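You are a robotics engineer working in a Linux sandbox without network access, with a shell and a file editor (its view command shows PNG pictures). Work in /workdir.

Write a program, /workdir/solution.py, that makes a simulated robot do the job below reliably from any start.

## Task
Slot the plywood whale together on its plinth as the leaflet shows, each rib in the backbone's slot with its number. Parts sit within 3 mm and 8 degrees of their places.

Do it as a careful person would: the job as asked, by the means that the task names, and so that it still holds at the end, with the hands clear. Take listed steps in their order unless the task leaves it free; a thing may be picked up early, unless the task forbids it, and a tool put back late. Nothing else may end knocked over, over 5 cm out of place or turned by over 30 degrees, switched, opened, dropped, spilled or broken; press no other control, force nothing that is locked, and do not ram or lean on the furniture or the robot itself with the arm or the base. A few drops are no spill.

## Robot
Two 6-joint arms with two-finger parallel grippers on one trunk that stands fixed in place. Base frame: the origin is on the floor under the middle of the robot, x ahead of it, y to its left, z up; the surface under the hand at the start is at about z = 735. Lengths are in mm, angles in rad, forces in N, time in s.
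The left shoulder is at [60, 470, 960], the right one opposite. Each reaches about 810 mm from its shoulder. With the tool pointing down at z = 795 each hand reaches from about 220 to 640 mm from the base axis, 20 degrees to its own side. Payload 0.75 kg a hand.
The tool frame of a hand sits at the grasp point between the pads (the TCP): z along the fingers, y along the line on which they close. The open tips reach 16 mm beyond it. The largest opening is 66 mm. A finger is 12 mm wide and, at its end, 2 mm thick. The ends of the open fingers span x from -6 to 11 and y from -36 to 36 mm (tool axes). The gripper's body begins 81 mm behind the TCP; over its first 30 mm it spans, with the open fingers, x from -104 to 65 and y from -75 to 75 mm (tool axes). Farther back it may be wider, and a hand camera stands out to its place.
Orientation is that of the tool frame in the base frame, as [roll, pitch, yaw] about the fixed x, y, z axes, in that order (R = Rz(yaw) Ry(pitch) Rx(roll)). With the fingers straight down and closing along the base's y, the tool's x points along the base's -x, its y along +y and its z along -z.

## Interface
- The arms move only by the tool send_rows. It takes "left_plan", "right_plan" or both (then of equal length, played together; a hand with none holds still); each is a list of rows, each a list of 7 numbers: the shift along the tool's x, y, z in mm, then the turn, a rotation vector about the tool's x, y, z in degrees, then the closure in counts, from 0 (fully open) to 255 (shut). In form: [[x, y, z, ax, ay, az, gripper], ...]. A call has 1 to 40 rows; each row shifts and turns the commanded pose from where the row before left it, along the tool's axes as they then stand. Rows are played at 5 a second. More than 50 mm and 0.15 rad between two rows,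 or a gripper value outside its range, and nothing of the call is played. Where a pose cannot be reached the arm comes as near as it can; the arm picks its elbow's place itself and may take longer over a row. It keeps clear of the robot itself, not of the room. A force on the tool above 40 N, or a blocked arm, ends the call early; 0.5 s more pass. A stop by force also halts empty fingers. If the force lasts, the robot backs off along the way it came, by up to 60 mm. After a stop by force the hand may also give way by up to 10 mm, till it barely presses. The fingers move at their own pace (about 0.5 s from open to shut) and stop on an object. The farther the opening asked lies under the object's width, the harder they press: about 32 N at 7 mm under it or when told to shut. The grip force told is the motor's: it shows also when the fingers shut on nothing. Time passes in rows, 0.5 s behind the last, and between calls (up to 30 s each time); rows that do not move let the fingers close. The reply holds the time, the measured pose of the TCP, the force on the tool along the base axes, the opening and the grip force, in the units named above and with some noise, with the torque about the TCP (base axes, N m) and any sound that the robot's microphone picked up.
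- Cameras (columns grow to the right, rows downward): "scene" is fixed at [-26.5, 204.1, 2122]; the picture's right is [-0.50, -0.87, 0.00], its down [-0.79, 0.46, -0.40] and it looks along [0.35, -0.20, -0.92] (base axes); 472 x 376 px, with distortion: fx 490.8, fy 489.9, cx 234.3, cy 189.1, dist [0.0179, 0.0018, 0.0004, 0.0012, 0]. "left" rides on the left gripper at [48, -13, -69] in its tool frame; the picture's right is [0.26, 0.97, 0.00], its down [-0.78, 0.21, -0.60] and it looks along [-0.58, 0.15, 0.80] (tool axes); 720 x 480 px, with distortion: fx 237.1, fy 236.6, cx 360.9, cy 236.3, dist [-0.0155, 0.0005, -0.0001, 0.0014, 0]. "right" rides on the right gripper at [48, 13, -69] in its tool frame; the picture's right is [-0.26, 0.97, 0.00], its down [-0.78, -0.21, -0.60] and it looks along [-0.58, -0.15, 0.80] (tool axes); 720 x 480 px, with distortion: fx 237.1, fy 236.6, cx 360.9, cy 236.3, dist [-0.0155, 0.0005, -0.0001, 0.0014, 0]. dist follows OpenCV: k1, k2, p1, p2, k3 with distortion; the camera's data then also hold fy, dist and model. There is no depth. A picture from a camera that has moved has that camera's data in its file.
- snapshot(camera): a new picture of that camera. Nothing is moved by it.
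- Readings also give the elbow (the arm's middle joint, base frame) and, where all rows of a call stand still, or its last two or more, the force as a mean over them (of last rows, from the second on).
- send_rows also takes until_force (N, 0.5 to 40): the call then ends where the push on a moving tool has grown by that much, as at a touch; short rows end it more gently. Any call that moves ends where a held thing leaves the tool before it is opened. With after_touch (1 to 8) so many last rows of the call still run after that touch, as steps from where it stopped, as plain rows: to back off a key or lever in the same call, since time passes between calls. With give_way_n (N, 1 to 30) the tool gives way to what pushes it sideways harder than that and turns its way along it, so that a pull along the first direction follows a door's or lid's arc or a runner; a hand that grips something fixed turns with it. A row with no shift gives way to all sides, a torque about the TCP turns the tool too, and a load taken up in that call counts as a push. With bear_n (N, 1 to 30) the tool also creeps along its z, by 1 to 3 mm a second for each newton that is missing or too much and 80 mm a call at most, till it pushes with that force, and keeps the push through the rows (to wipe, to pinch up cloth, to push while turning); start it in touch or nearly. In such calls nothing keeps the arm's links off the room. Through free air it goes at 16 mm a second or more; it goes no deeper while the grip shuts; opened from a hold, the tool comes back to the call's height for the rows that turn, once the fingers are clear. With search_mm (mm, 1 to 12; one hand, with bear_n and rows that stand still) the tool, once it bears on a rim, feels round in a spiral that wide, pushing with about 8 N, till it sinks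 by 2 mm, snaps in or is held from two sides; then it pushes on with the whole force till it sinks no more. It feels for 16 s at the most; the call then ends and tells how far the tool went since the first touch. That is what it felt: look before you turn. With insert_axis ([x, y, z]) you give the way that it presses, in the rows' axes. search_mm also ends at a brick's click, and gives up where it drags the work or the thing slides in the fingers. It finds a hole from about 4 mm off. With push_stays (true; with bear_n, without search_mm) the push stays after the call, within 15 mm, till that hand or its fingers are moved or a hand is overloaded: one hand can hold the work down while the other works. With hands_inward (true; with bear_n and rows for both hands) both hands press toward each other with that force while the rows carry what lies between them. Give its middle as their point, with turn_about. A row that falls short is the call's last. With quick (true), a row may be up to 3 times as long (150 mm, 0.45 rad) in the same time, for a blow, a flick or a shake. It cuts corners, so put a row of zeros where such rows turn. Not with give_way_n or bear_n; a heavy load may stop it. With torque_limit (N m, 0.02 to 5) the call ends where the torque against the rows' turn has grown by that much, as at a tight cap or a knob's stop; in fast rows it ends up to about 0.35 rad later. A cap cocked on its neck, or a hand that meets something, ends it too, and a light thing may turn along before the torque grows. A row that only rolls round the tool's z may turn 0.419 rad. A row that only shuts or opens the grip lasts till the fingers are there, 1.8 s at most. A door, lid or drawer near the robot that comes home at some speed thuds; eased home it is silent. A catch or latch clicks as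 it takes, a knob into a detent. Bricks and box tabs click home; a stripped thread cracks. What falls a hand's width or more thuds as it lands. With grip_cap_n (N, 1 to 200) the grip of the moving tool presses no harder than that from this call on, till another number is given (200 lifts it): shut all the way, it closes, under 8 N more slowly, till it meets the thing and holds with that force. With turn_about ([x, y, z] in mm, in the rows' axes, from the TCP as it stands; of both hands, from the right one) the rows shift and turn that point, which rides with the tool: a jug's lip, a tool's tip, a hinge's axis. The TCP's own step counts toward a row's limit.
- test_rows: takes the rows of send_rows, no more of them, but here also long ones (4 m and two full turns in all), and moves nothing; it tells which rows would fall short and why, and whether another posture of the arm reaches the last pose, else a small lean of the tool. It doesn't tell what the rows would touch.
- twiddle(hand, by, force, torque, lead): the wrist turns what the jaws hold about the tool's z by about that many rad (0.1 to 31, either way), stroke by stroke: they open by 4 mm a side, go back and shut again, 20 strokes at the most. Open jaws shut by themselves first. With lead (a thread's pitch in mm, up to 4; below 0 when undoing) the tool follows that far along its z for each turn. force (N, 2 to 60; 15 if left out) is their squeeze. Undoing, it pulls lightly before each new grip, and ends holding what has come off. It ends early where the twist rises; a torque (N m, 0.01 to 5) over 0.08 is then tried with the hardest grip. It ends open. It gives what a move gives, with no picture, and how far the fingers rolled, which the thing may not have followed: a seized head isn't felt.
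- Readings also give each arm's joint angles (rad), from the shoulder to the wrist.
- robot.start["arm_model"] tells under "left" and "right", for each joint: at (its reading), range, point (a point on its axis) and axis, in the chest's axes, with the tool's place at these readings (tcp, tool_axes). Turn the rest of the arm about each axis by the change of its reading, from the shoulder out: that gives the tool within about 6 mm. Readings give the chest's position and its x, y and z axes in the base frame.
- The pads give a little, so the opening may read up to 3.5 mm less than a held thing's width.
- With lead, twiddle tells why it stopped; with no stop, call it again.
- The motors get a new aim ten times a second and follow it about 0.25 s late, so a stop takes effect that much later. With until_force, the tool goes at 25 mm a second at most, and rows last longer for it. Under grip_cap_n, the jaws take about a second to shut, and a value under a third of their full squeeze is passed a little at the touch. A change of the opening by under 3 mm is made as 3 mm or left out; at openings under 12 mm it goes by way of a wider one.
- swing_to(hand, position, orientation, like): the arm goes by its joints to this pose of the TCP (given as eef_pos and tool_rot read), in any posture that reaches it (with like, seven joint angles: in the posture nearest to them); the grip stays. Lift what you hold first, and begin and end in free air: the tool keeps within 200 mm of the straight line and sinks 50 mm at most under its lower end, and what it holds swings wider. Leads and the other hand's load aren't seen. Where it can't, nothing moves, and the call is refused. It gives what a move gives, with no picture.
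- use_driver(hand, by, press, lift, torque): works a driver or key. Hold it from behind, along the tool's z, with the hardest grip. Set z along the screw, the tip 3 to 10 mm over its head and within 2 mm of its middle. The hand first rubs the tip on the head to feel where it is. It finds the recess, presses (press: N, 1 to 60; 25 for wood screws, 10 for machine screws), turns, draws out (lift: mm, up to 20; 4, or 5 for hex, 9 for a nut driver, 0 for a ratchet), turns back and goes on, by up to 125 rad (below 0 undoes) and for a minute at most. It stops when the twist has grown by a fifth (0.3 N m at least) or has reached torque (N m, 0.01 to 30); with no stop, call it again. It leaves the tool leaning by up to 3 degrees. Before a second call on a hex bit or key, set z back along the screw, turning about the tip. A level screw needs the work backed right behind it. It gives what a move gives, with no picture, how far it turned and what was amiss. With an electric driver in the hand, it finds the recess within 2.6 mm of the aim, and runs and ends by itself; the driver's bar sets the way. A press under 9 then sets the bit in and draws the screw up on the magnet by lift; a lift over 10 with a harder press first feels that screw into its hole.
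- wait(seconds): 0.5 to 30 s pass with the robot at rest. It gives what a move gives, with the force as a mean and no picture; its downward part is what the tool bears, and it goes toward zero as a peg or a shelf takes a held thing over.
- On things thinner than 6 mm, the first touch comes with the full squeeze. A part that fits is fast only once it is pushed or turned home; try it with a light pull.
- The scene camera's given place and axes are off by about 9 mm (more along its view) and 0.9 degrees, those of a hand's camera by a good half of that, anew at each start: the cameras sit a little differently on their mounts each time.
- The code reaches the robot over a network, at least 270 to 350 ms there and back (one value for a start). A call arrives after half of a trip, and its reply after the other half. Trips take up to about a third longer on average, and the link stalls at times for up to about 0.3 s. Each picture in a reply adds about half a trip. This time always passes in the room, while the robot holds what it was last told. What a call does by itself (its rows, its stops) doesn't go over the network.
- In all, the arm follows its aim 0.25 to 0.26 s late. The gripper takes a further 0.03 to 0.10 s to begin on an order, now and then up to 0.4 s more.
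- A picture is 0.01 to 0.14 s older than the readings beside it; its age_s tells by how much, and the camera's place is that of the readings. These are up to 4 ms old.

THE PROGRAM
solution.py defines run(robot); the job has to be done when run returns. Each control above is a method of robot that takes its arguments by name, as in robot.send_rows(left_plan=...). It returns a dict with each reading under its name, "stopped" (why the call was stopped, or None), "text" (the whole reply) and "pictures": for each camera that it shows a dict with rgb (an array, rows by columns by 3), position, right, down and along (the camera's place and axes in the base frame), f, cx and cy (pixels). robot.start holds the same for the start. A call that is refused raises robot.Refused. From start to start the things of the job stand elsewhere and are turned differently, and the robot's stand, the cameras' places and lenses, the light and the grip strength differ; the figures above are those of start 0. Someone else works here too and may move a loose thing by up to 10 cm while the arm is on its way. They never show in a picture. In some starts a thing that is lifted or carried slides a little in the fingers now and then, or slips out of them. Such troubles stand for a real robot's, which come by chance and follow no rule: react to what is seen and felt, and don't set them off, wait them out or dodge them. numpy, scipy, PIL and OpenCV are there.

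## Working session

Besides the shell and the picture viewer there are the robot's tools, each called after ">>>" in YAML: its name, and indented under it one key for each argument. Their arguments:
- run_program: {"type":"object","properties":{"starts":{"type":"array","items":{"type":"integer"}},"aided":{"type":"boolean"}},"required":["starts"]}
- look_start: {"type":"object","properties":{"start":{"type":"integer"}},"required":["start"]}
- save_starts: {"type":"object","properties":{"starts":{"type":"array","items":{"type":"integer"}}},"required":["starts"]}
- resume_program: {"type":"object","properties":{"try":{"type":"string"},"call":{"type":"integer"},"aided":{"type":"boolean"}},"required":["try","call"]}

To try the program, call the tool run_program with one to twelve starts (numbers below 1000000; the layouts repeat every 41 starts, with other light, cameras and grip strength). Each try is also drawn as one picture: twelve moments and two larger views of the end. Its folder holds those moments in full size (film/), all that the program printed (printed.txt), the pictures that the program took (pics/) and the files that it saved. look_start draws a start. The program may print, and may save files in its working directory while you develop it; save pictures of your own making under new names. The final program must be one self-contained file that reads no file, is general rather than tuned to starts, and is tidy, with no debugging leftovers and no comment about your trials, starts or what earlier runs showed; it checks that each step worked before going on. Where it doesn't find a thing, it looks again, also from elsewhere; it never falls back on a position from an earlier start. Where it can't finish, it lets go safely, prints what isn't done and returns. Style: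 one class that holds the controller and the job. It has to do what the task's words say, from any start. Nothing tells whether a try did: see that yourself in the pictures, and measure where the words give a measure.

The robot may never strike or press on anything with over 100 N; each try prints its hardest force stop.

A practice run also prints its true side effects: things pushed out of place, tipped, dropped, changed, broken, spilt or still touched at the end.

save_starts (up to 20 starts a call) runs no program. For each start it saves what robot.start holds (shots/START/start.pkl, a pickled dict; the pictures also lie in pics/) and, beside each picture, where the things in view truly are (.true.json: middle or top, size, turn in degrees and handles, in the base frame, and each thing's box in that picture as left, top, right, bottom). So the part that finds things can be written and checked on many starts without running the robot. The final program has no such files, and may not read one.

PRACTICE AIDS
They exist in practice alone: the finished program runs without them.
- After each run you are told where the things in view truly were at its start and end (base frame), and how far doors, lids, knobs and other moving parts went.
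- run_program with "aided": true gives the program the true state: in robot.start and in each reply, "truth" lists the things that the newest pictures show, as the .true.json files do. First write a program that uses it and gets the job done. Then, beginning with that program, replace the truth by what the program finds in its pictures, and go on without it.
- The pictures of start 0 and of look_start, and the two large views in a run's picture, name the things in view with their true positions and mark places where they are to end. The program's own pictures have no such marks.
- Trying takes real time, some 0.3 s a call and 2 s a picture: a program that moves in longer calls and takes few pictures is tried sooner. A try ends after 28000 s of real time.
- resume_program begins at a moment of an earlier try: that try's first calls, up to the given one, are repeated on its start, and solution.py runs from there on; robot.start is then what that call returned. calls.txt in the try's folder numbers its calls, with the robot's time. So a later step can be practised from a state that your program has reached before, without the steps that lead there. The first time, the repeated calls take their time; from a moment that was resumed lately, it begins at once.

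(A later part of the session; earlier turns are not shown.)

View /workdir/v/a.png

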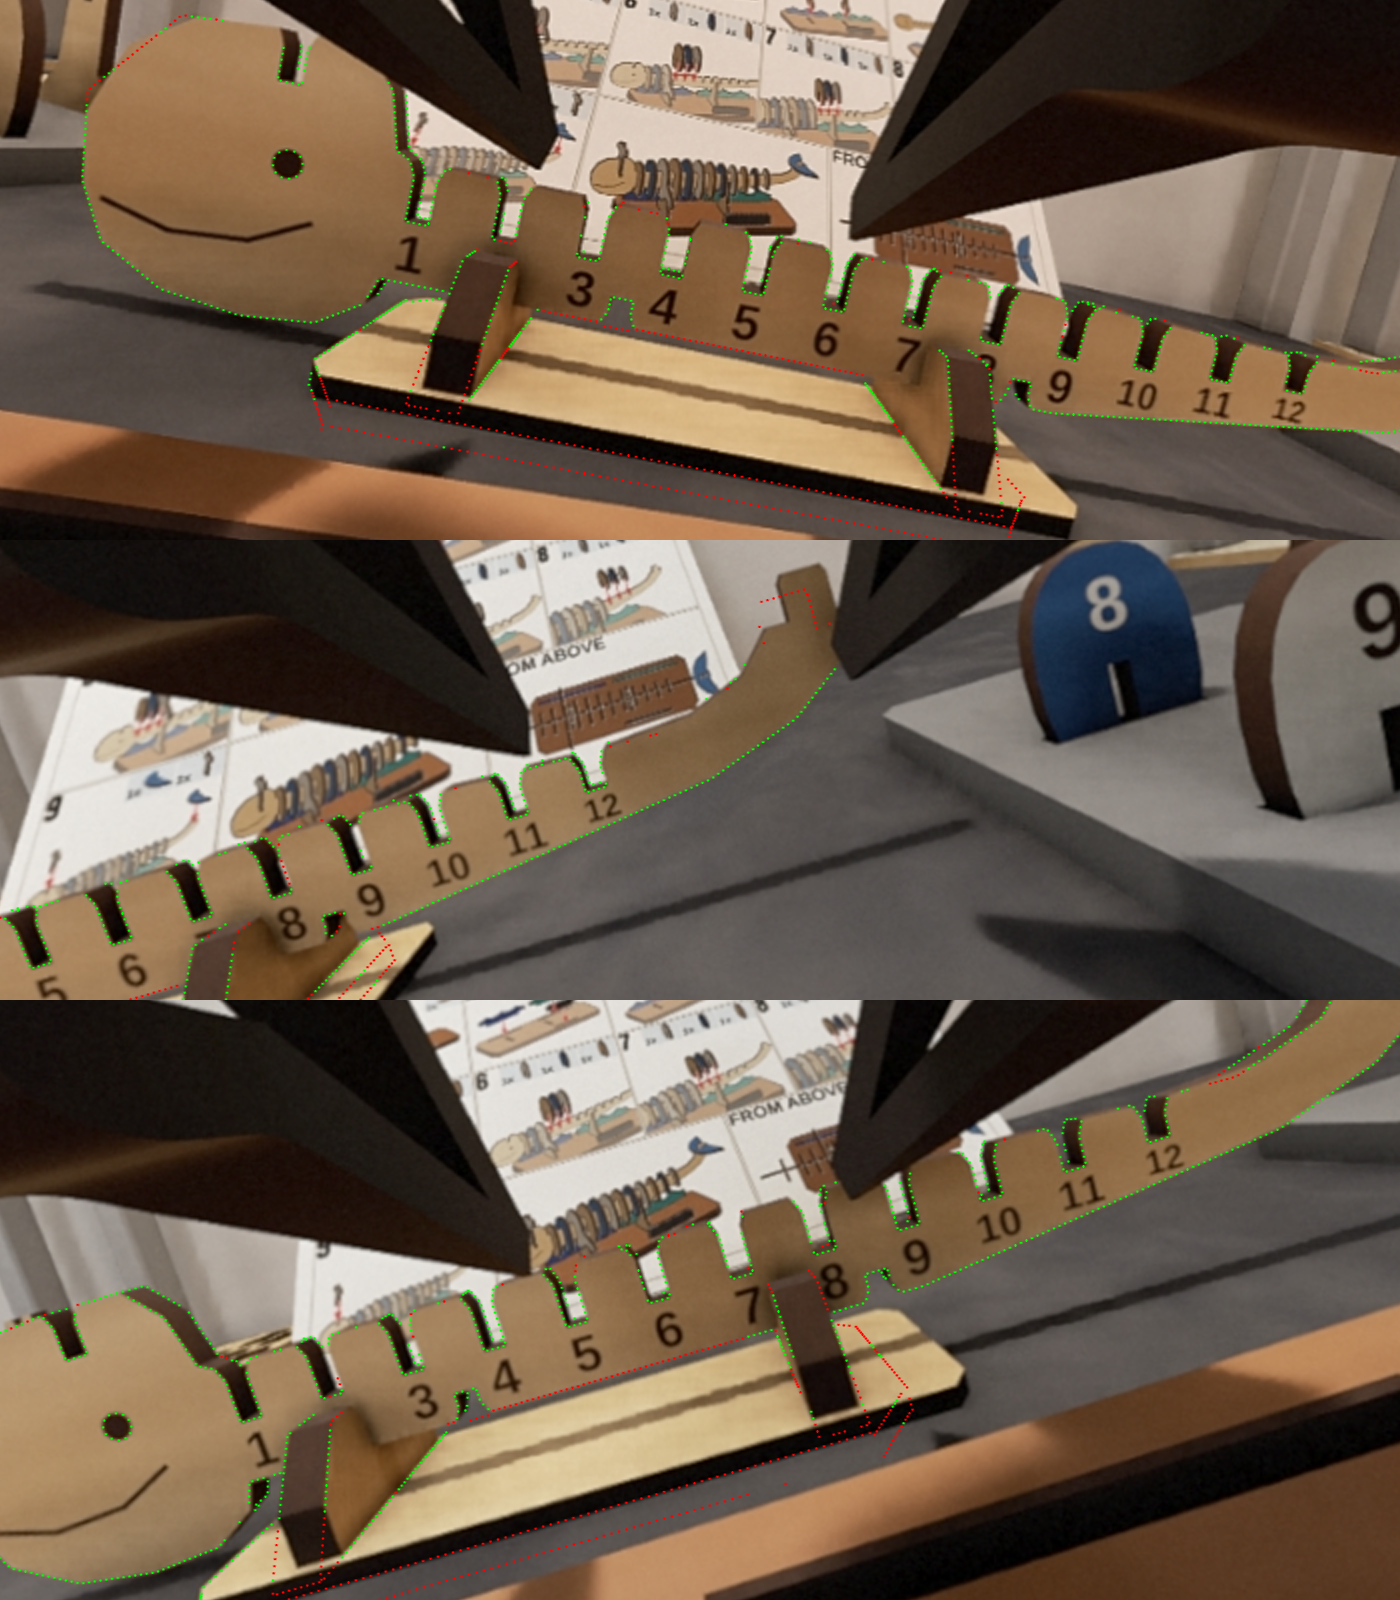

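```bash
cd /workdir; ls; ls src runs shots | head -100; cat src/a_geom.py
```

```text
F.pkl
ba1.py
ba2.py
base.py
bb.py
bone.pkl
cal.pkl
cal.py
cal2.pkl
cal2.py
cal3.py
cams.pkl
dev.py
fing.pkl
fing.py
fr.py
kin.py
lib.py
mk.py
mounts.pkl
pics
runs
shots
shp.py
solution.py
src
start0
v
runs:
002_start1
003_start0
005_start0
006_start0
006_start14
006_start8
007_start0

shots:
0
1
10
11
12
13
14
15
16
17
18
19
2
3
4
41
42
43
44
45
46
47
48
49
5
50
51
52
53
54
55
56
57
58
59
6
60
7
8
9

src:
a_geom.py
b_model.py
c_vision.py
from types import SimpleNamespace as Record

import cv2
import numpy as np
from scipy.linalg import block_diag
from scipy.spatial.transform import Rotation


# ---------------------------------------------------------------- poses (4 x 4 matrices, mm)

def rot(vector):
    """Rotation matrix of a rotation vector (rad)."""
    return cv2.Rodrigues(np.array(vector, float))[0]


def rotvec(matrix):
    return Rotation.from_matrix(matrix[:3, :3]).as_rotvec()


def pose(shift=(0, 0, 0), rotation=None):
    out = np.eye(4)
    out[:3, 3] = shift
    if rotation is not None:
        out[:3, :3] = rotation
    return out


def move(x=0.0, y=0.0, z=0.0):
    return pose((x, y, z))


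def turn(axis, degrees):
    return pose(rotation=rot(np.radians(degrees) * np.eye(3)["xyz".index(axis)]))


def inv(p):
    return pose(-p[:3, :3].T @ p[:3, 3], p[:3, :3].T)


def twist(six):
    """Pose of a shift (mm) and a rotation vector (rad)."""
    return pose(six[:3], rot(six[3:]))


def untwist(p):
    return np.r_[p[:3, 3], rotvec(p)]


def apply(p, points):
    return np.asarray(points, float) @ p[:3, :3].T + p[:3, 3]


def spread(shift, degrees):
    """Standard deviations of a twist from those of its shift (mm) and its turn (degrees)."""
    return np.r_[np.ones(3) * shift, np.radians(np.ones(3) * degrees)]


def heading(p):
    """Direction of a pose's x axis on the table, in degrees."""
    return np.degrees(np.arctan2(p[1, 0], p[0, 0]))


def level(p, z):
    """The upright pose at height z that is nearest to p."""
    return move(p[0, 3], p[1, 3], z) @ turn("z", heading(p))


# ---------------------------------------------------------------- meshes

def mesh(points, faces, materials):
    points = np.array(points, float)
    normals = np.array([np.cross(points[f], np.roll(points[f], -1, 0)).sum(0) for f in faces])
    sides = {}
    for k, face in enumerate(faces):
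        for a, b in zip(face, np.roll(face, -1)):
            sides.setdefault((min(a, b), max(a, b)), []).append(k)
    return Record(points=points, faces=[np.array(f) for f in faces], materials=np.array(materials),
                  normals=normals / np.linalg.norm(normals, axis=1)[:, None],
                  first=np.array([f[0] for f in faces]), edges=np.array(list(sides)),
                  edge_faces=np.array([(s[0], s[-1]) for s in sides.values()]))


def anticlockwise(outline):
    outline = np.array(outline, float)
    return outline if cv2.contourArea(outline.astype("f4"), True) > 0 else outline[::-1]


def loft(low, high, cap, rim, marks=()):
    """Solid between two outlines in space; marks are (outline, material) patches upon it."""
    n = len(low)
    points = [*low, *high]
    faces = [list(range(n - 1, -1, -1)), list(range(n, 2 * n))]
    faces += [[k, (k + 1) % n, n + (k + 1) % n, n + k] for k in range(n)]
    materials = [cap, cap] + [rim] * n
    for outline, material in marks:
        faces.append(list(range(len(points), len(points) + len(outline))))
        points += list(outline)
        materials.append(material)
    return mesh(points, faces, materials)


def slab(outline, low, high, cap, rim, marks=(), frame=np.eye(4)):
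    """An outline in x and y drawn out along z, with flat marks on both faces."""
    def at(shape, z):
        return apply(frame, np.c_[anticlockwise(shape), np.full(len(shape), z)])
    patches = [(at(shape, high + 0.05), material) for shape, material in marks]
    patches += [(at(shape, low - 0.05)[::-1], material) for shape, material in marks]
    return loft(at(outline, low), at(outline, high), cap, rim, patches)


def box(x0, x1, y0, y1, corner=0.0):
    if not corner:
        return [(x0, y0), (x1, y0), (x1, y1), (x0, y1)]
    return [(x0 + corner, y0), (x1 - corner, y0), (x1, y0 + corner), (x1, y1 - corner),
            (x1 - corner, y1), (x0 + corner, y1), (x0, y1 - corner), (x0, y0 + corner)]


def mirrored(half):
    """A whole outline from its right half."""
    return list(half) + [(-x, y) for x, y in reversed(half) if x]
```

```bash
cd /workdir; cat src/b_model.py src/c_vision.py
```

```text
# ---------------------------------------------------------------- the kit
UNKNOWN, HIDDEN, BLACK, PLY, BURNT, BLUE, WHITE, CHERRY, GREY, SEA, TEAL, SKY, PINE, TABLE, INK = range(15)
PALETTE = np.array([(90,90,90),(12,12,12),(14,13,12),(160,125,78),(66,42,32),(42,72,118),(160,155,148),(178,112,72),(112,110,106),
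  (40,66,150),(30,125,120),(100,145,195),(215,185,125),(62,60,60),(32,22,18)],float)
def mouth(x,y,length,width): return (box(x-length/2,x+length/2,y-width/2,y+width/2),INK)
PLINTH=slab(box(-165,165,-63,63,14),0,20,CHERRY,BURNT,[mouth(-78,46.9,102.5,8.55),mouth(78,46.9,102.5,8.55),mouth(-88,0,8.6,46.5),mouth(32,0,8.6,46.5),mouth(60,-50,72.5,8.6)])

def finger(side, material):
    tip = [(-2.46, 0.05, 16.5), (7.46, 0, 16), (7.46, 1.8, 16), (-2.46, 1.8, 16.5)]
    root = [(-23.1, 5.75, -40), (18.35, 6.2, -40), (18.35, 26.95, -40), (-23.1, 26.95, -40)]
    return loft(*[(np.array(ring) * (1, side, 1))[::side] for ring in (root, tip)], material, material)

def knuckle(side):
    front = [(-20, 3, -22), (16, 3, -22), (16, 27, -22), (-20, 27, -22)]
    back = [(-32, 2, -72), (31, 2, -72), (31, 62, -72), (-32, 62, -72)]
    return loft(*[(np.array(ring) * (1, side, 1))[::side] for ring in (back, front)], HIDDEN, HIDDEN)
FINGERS={(s,m):finger(s,m) for s in(1,-1) for m in(BLACK,HIDDEN)}
KNUCKLES={s:knuckle(s) for s in(1,-1)}
def hand_bodies(tool, opening, material=HIDDEN):
    bodies = {}
    for side in (1, -1):
        place = tool @ move(y=side * opening / 2)
        bodies[f"finger{side}"] = (FINGERS[side, material], place)
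        bodies[f"knuckle{side}"] = (KNUCKLES[side], place)
    return bodies

# ---------------------------------------------------------------- pictures

NEAR = 12.0


def make_view(picture):
    """A picture with its lens; `pose` is the camera's pose as the robot gives it."""
    axes = np.array([picture["right"], picture["down"], picture["along"]], float).T
    rgb = np.asarray(picture["rgb"], "f4")
    return Record(rgb=rgb, size=np.array(rgb.shape[1::-1]),
                  pose=pose(picture["position"], Rotation.from_matrix(axes).as_matrix()),
                  focal=np.array([picture["f"], picture.get("fy", picture["f"])]),
                  centre=np.array([picture["cx"], picture["cy"]]),
                  dist=np.array(picture.get("dist", np.zeros(5)), float))


def project(view, points):
    """Undistorted pixels of points in the camera's frame."""
    return points[..., :2] / np.maximum(points[..., 2:], 1e-3) * view.focal + view.centre


def colours_at(view, pixels):
    """The picture's colours at a 2-D array of undistorted pixels."""
    x, y = np.moveaxis(np.clip((pixels - view.centre) / view.focal, -3, 3), -1, 0)
    k1, k2, p1, p2 = view.dist[:4]
    r2 = x * x + y * y
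    radial = 1 + k1 * r2 + k2 * r2 * r2
    u = (x * radial + 2 * p1 * x * y + p2 * (r2 + 2 * x * x)) * view.focal[0] + view.centre[0]
    v = (y * radial + p1 * (r2 + 2 * y * y) + 2 * p2 * x * y) * view.focal[1] + view.centre[1]
    return cv2.remap(view.rgb, u.astype("f4"), v.astype("f4"), cv2.INTER_LINEAR,
                     borderMode=cv2.BORDER_REPLICATE)


def clip_near(polygon):
    out = []
    for a, b in zip(polygon, np.roll(polygon, -1, 0)):
        if a[2] >= NEAR:
            out.append(a)
        if (a[2] >= NEAR) != (b[2] >= NEAR):
            out.append(a + (b - a) * (NEAR - a[2]) / (b[2] - a[2]))
    return np.array(out)


def render(view, bodies):
    """Which face of which body each pixel shows; bodies are (mesh, pose in the camera's frame)."""
    width, height = view.size
    face_at = np.zeros((height, width), np.int32)
    nearness = np.zeros((height, width), "f4")
    columns, rows = np.arange(width, dtype="f4"), np.arange(height, dtype="f4")[:, None]
    planes, materials, owners, starts = [np.zeros((1, 3))], [[UNKNOWN]], [[-1]], []
    count = 1
    for index, (shape, place) in enumerate(bodies):
        points = apply(place, shape.points)
        normals = shape.normals @ place[:3, :3].T
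        offsets = np.einsum("ij,ij->i", normals, points[shape.first])
        plane = normals / np.minimum(offsets, -1e-6)[:, None]
        plane[:, :2] /= view.focal
        plane[:, 2] -= plane[:, :2] @ view.centre
        pixels = project(view, points)
        ahead = points[:, 2] >= NEAR
        outside = (pixels.max(0) < 0).any() or (pixels.min(0) > view.size).any()
        for k in np.flatnonzero(offsets < -1e-3) if ahead.any() and not outside else ():
            face = shape.faces[k]
            if not ahead[face].any():
                continue
            outline = pixels[face] if ahead[face].all() else project(view, clip_near(points[face]))
            x0, y0 = np.maximum(outline.min(0), 0).astype(int)
            x1, y1 = np.minimum(outline.max(0) + 2, view.size).astype(int)
            if x1 <= x0 or y1 <= y0:
                continue
            mask = np.zeros((y1 - y0, x1 - x0), np.uint8)
            cv2.fillPoly(mask, [np.round((outline - (x0, y0)) * 16).astype(np.int32)], 1, shift=4)
            a, b, c = plane[k].astype("f4")
            near = np.minimum(a * columns[x0:x1] + b * rows[y0:y1] + c,
                              1 / max(points[face, 2].min(), NEAR) * 1.001)
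            front = (mask > 0) & (near > nearness[y0:y1, x0:x1])
            nearness[y0:y1, x0:x1][front] = near[front]
            face_at[y0:y1, x0:x1][front] = count + k
        starts.append(count)
        count += len(plane)
        planes.append(plane)
        materials.append(shape.materials)
        owners.append(np.full(len(plane), index))
    return Record(face_at=face_at, planes=np.vstack(planes), starts=starts,
                  materials=np.concatenate(materials), owners=np.concatenate(owners))


def edge_samples(view, bodies, wanted, spacing):
    """Points on the visible edges of the wanted bodies, with the materials on either side."""
    drawn = render(view, bodies)
    found = []
    for index in wanted:
        shape, place = bodies[index]
        points = apply(place, shape.points)
        a, b = points[shape.edges[:, 0]], points[shape.edges[:, 1]]
        depth = np.maximum(np.minimum(a[:, 2], b[:, 2]), 50)
        counts = np.clip(np.round(np.linalg.norm(b - a, axis=1) * view.focal[0] / depth / spacing), 1, 90)
        counts = counts.astype(int)
        edge = np.repeat(np.arange(len(a)), counts)
        share = (np.arange(len(edge)) - np.repeat(np.cumsum(counts) - counts, counts) + 0.5) / counts[edge]
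        along = (b - a)[edge]
        spot = a[edge] + along * share[:, None]
        pixel = project(view, spot)
        tangent = project(view, spot + 1e-3 * along) - pixel
        length = np.linalg.norm(tangent, axis=1) + 1e-12
        normal = tangent[:, ::-1] * (1, -1) / length[:, None]
        keep = (spot[:, 2] > NEAR) & (pixel > 7).all(1) & (pixel < view.size - 8).all(1) & (length > 2e-3)
        keep &= (length * 1e3 / counts[edge] > 0.4 * spacing) | (np.arange(len(edge)) % 2 == 0)
        edge, spot, pixel, normal = edge[keep], spot[keep], pixel[keep], normal[keep]
        beside = np.round(pixel[:, None] + normal[:, None] * np.array([-2.8, -1.6, 1.6, 2.8])[:, None]).astype(int)
        faces = drawn.face_at[beside[..., 1], beside[..., 0]]
        material = drawn.materials[faces]
        own = shape.edge_faces[edge] + drawn.starts[index]
        keep = (faces[:, 1:3, None] == own[:, None]).any((1, 2))
        near = np.einsum("nkj,nj->nk", drawn.planes[faces[:, 1:3]], np.c_[pixel, np.ones(len(pixel))])
        keep &= (near * spot[:, 2:] < 1.004).all(1)
        keep &= (material[:, 0] == material[:, 1]) & (material[:, 2] == material[:, 3])
        keep &= (material[:, 1] != material[:, 2]) & (material != HIDDEN).all(1)
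        found.append((spot[keep], pixel[keep], normal[keep], material[keep, 1:3],
                      np.full(keep.sum(), index), edge[keep]))
    names = ("spot", "pixel", "normal", "sides", "body", "edge")
    return Record(drawn=drawn, **{n: np.concatenate(column) for n, column in zip(names, zip(*found))})


def tint(colour):
    """Hue of a colour, drawn toward grey where it is too dark to tell."""
    logs = np.log(colour + 14.0)
    return np.stack([logs[..., 0] - logs[..., 1], logs[..., 2] - logs[..., 1]], -1)


def likeness(colour, material, palette):
    """How well colours fit a material (0 to 1), whatever the shade that it lies in."""
    expected = palette[material]
    ratio = (colour.sum(-1) + 6) / (expected.sum(-1) + 6)
    shade = np.clip(ratio, 0.3, 1.7)
    miss = ((tint(colour) - tint(expected * shade[..., None])) ** 2).sum(-1) / 0.2 ** 2
    miss = miss + (np.log(ratio / shade) / 0.3) ** 2
    return np.where(material == UNKNOWN, 0.6, np.exp(-0.5 * miss))


def edge_candidates(view, samples, reach, keep=4):
    """The best few colour steps on each sample's normal: their offsets (px) and scores."""
    steps = np.arange(-reach - 3, reach + 4)
    line = samples.pixel[:, None] + samples.normal[:, None] * steps[:, None]
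    across = samples.normal[:, None, ::-1] * (1, -1)
    profile = sum(colours_at(view, line + across * k) for k in (-1, 0, 1)) / 3
    before, after = profile[:, :-4], profile[:, 4:]
    slope = profile[:, 3:-1] - profile[:, 1:-3]
    first, second = samples.sides[:, :1], samples.sides[:, 1:]
    expected = view.palette[second] - view.palette[first]
    expected /= np.linalg.norm(expected, axis=-1, keepdims=True) + 1e-6
    size = np.linalg.norm(slope, axis=-1)
    agree = np.einsum("ntc,nkc->nt", slope, expected) / (size + 1e-6)
    open_side = (samples.sides == UNKNOWN).any(1)[:, None]
    agree = np.where(open_side, 0.8 + 0.2 * agree, np.clip(0.35 + 0.9 * agree, 0, 1))
    contrast = size / (12 + 0.12 * np.linalg.norm(before + after, axis=-1) / 2)
    score = contrast ** 2 / (1 + contrast ** 2) * agree
    score *= (0.2 + 0.8 * likeness(before, first, view.palette)) * (0.2 + 0.8 * likeness(after, second, view.palette))
    low, mid, high = size[:, :-2], size[:, 1:-1], size[:, 2:]
    score = np.where((mid >= low) & (mid > high), score[:, 1:-1], 0)
    offset = steps[3:-3] + 0.5 * (high - low) / np.maximum(2 * mid - low - high, 1e-6)
    best = np.argsort(-score, 1)[:, :keep]
    score = np.take_along_axis(score, best, 1)
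    return np.where(score > 0, np.take_along_axis(offset, best, 1), 0), score


def sensitivity(view, samples, frame):
    """How far each sample moves along its normal (px) under a twist of the given frame."""
    gain = samples.normal * view.focal / samples.spot[:, 2:]
    pull = np.c_[gain, -(gain * samples.spot[:, :2]).sum(1) / samples.spot[:, 2]] @ frame[:3, :3]
    return np.c_[pull, np.cross(apply(inv(frame), samples.spot), pull)]


SAMPLE_WEIGHT = 0.25


def settle(jacobian, offset, score, start, widths):
    """Robust least squares on the candidates, with a unit prior on every parameter."""
    now = start.copy()
    for width in widths:
        miss = offset - (jacobian @ (now - start))[:, None]
        weight = score * np.exp(-0.5 * (miss / width) ** 2)
        weight /= weight.sum(1, keepdims=True) + 0.12
        weight *= SAMPLE_WEIGHT / width ** 2
        info = (jacobian.T * weight.sum(1)) @ jacobian + np.eye(len(now))
        now = now + np.linalg.solve(info, jacobian.T @ (weight * miss).sum(1) - now)
    return now, info


def support(offset, score, shift, width):
    return (score * np.exp(-0.5 * ((offset - shift[:, None]) / width) ** 2)).max(1)


def best_start(jacobian, offset, score, start, reach):
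    """Tries many draws from the prior and settles the most promising of them."""
    draws = np.random.default_rng(0).normal(size=(2500, len(start))) - start
    draws[0] = 0
    grid = np.arange(-reach - 1, reach + 2)
    table = (score[:, None] * np.exp(-0.5 * ((offset[:, None] - grid[:, None]) / 2.5) ** 2)).max(2)
    table[:, [0, -1]] = 0
    some = np.arange(0, len(score), max(1, len(score) // 400))
    cells = np.clip(np.round(draws @ jacobian[some].T).astype(int) + reach + 1, 0, len(grid) - 1)
    results = []
    for k in [0, *np.argsort(-table[some, cells].sum(1))[:9]]:
        shifted = offset - (jacobian @ draws[k])[:, None]
        now, _ = settle(jacobian, shifted, score, start + draws[k], (4, 3, 3, 2, 2, 1.5, 1.5, 1, 1))
        merit = support(offset, score, jacobian @ (now - start), 1.2).sum() - now @ now
        results.append((merit, now))
    return max(results, key=lambda result: result[0])[1]


def fit(view, bodies, groups, wanted, reaches=(16, 6, 3)):
    """Moves groups of bodies so that the edges of the wanted ones lie on those in the picture.

    bodies maps names to (mesh, pose in the camera's frame). A group is (names, frame, sigma):
    these bodies may twist together about that frame, by about sigma (six standard deviations,
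    or the square root of a covariance).
    """
    names = list(bodies)
    root = block_diag(*[np.diag(sigma) if sigma.ndim == 1 else sigma for _, _, sigma in groups])
    state = np.zeros(len(root))

    def placed():
        places = {name: place for name, (_, place) in bodies.items()}
        for (members, frame, _), six in reversed(list(zip(groups, (root @ state).reshape(-1, 6)))):
            change = frame @ twist(six) @ inv(frame)
            places.update({name: change @ places[name] for name in members})
        return places

    info = np.eye(len(state))
    for reach in reaches:
        places = placed()
        samples = edge_samples(view, [(bodies[name][0], places[name]) for name in names],
                               [names.index(name) for name in wanted], 4 if reach < 8 else 6)
        if not len(samples.spot):
            samples.support = np.zeros(0)
            break
        offset, score = edge_candidates(view, samples, reach)
        jacobian = np.hstack([sensitivity(view, samples, frame)
                              * np.isin(samples.body, [names.index(name) for name in members])[:, None]
                              for members, frame, _ in groups]) @ root
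        start = state
        if reach >= 8:
            state = best_start(jacobian, offset, score, start, reach)
        else:
            widths = (2.5, 2, 1.5, 1.2, 1, 1, 0.8, 0.8) if reach > 3 else (1.2, 1, 0.8, 0.7, 0.6, 0.6)
            state, info = settle(jacobian, offset, score, start, widths)
        samples.shift = jacobian @ (state - start)
        samples.support = support(offset, score, samples.shift, 1.0)
    hits = samples.support > 0.12
    return Record(places=placed(), samples=samples, state=state.reshape(-1, 6), names=names,
                  twists=(root @ state).reshape(-1, 6),
                  covariance=root @ np.linalg.inv(info) @ root.T,
                  seen={name: int((samples.body == names.index(name)).sum()) for name in wanted},
                  hits={name: int(hits[samples.body == names.index(name)].sum()) for name in wanted})
```

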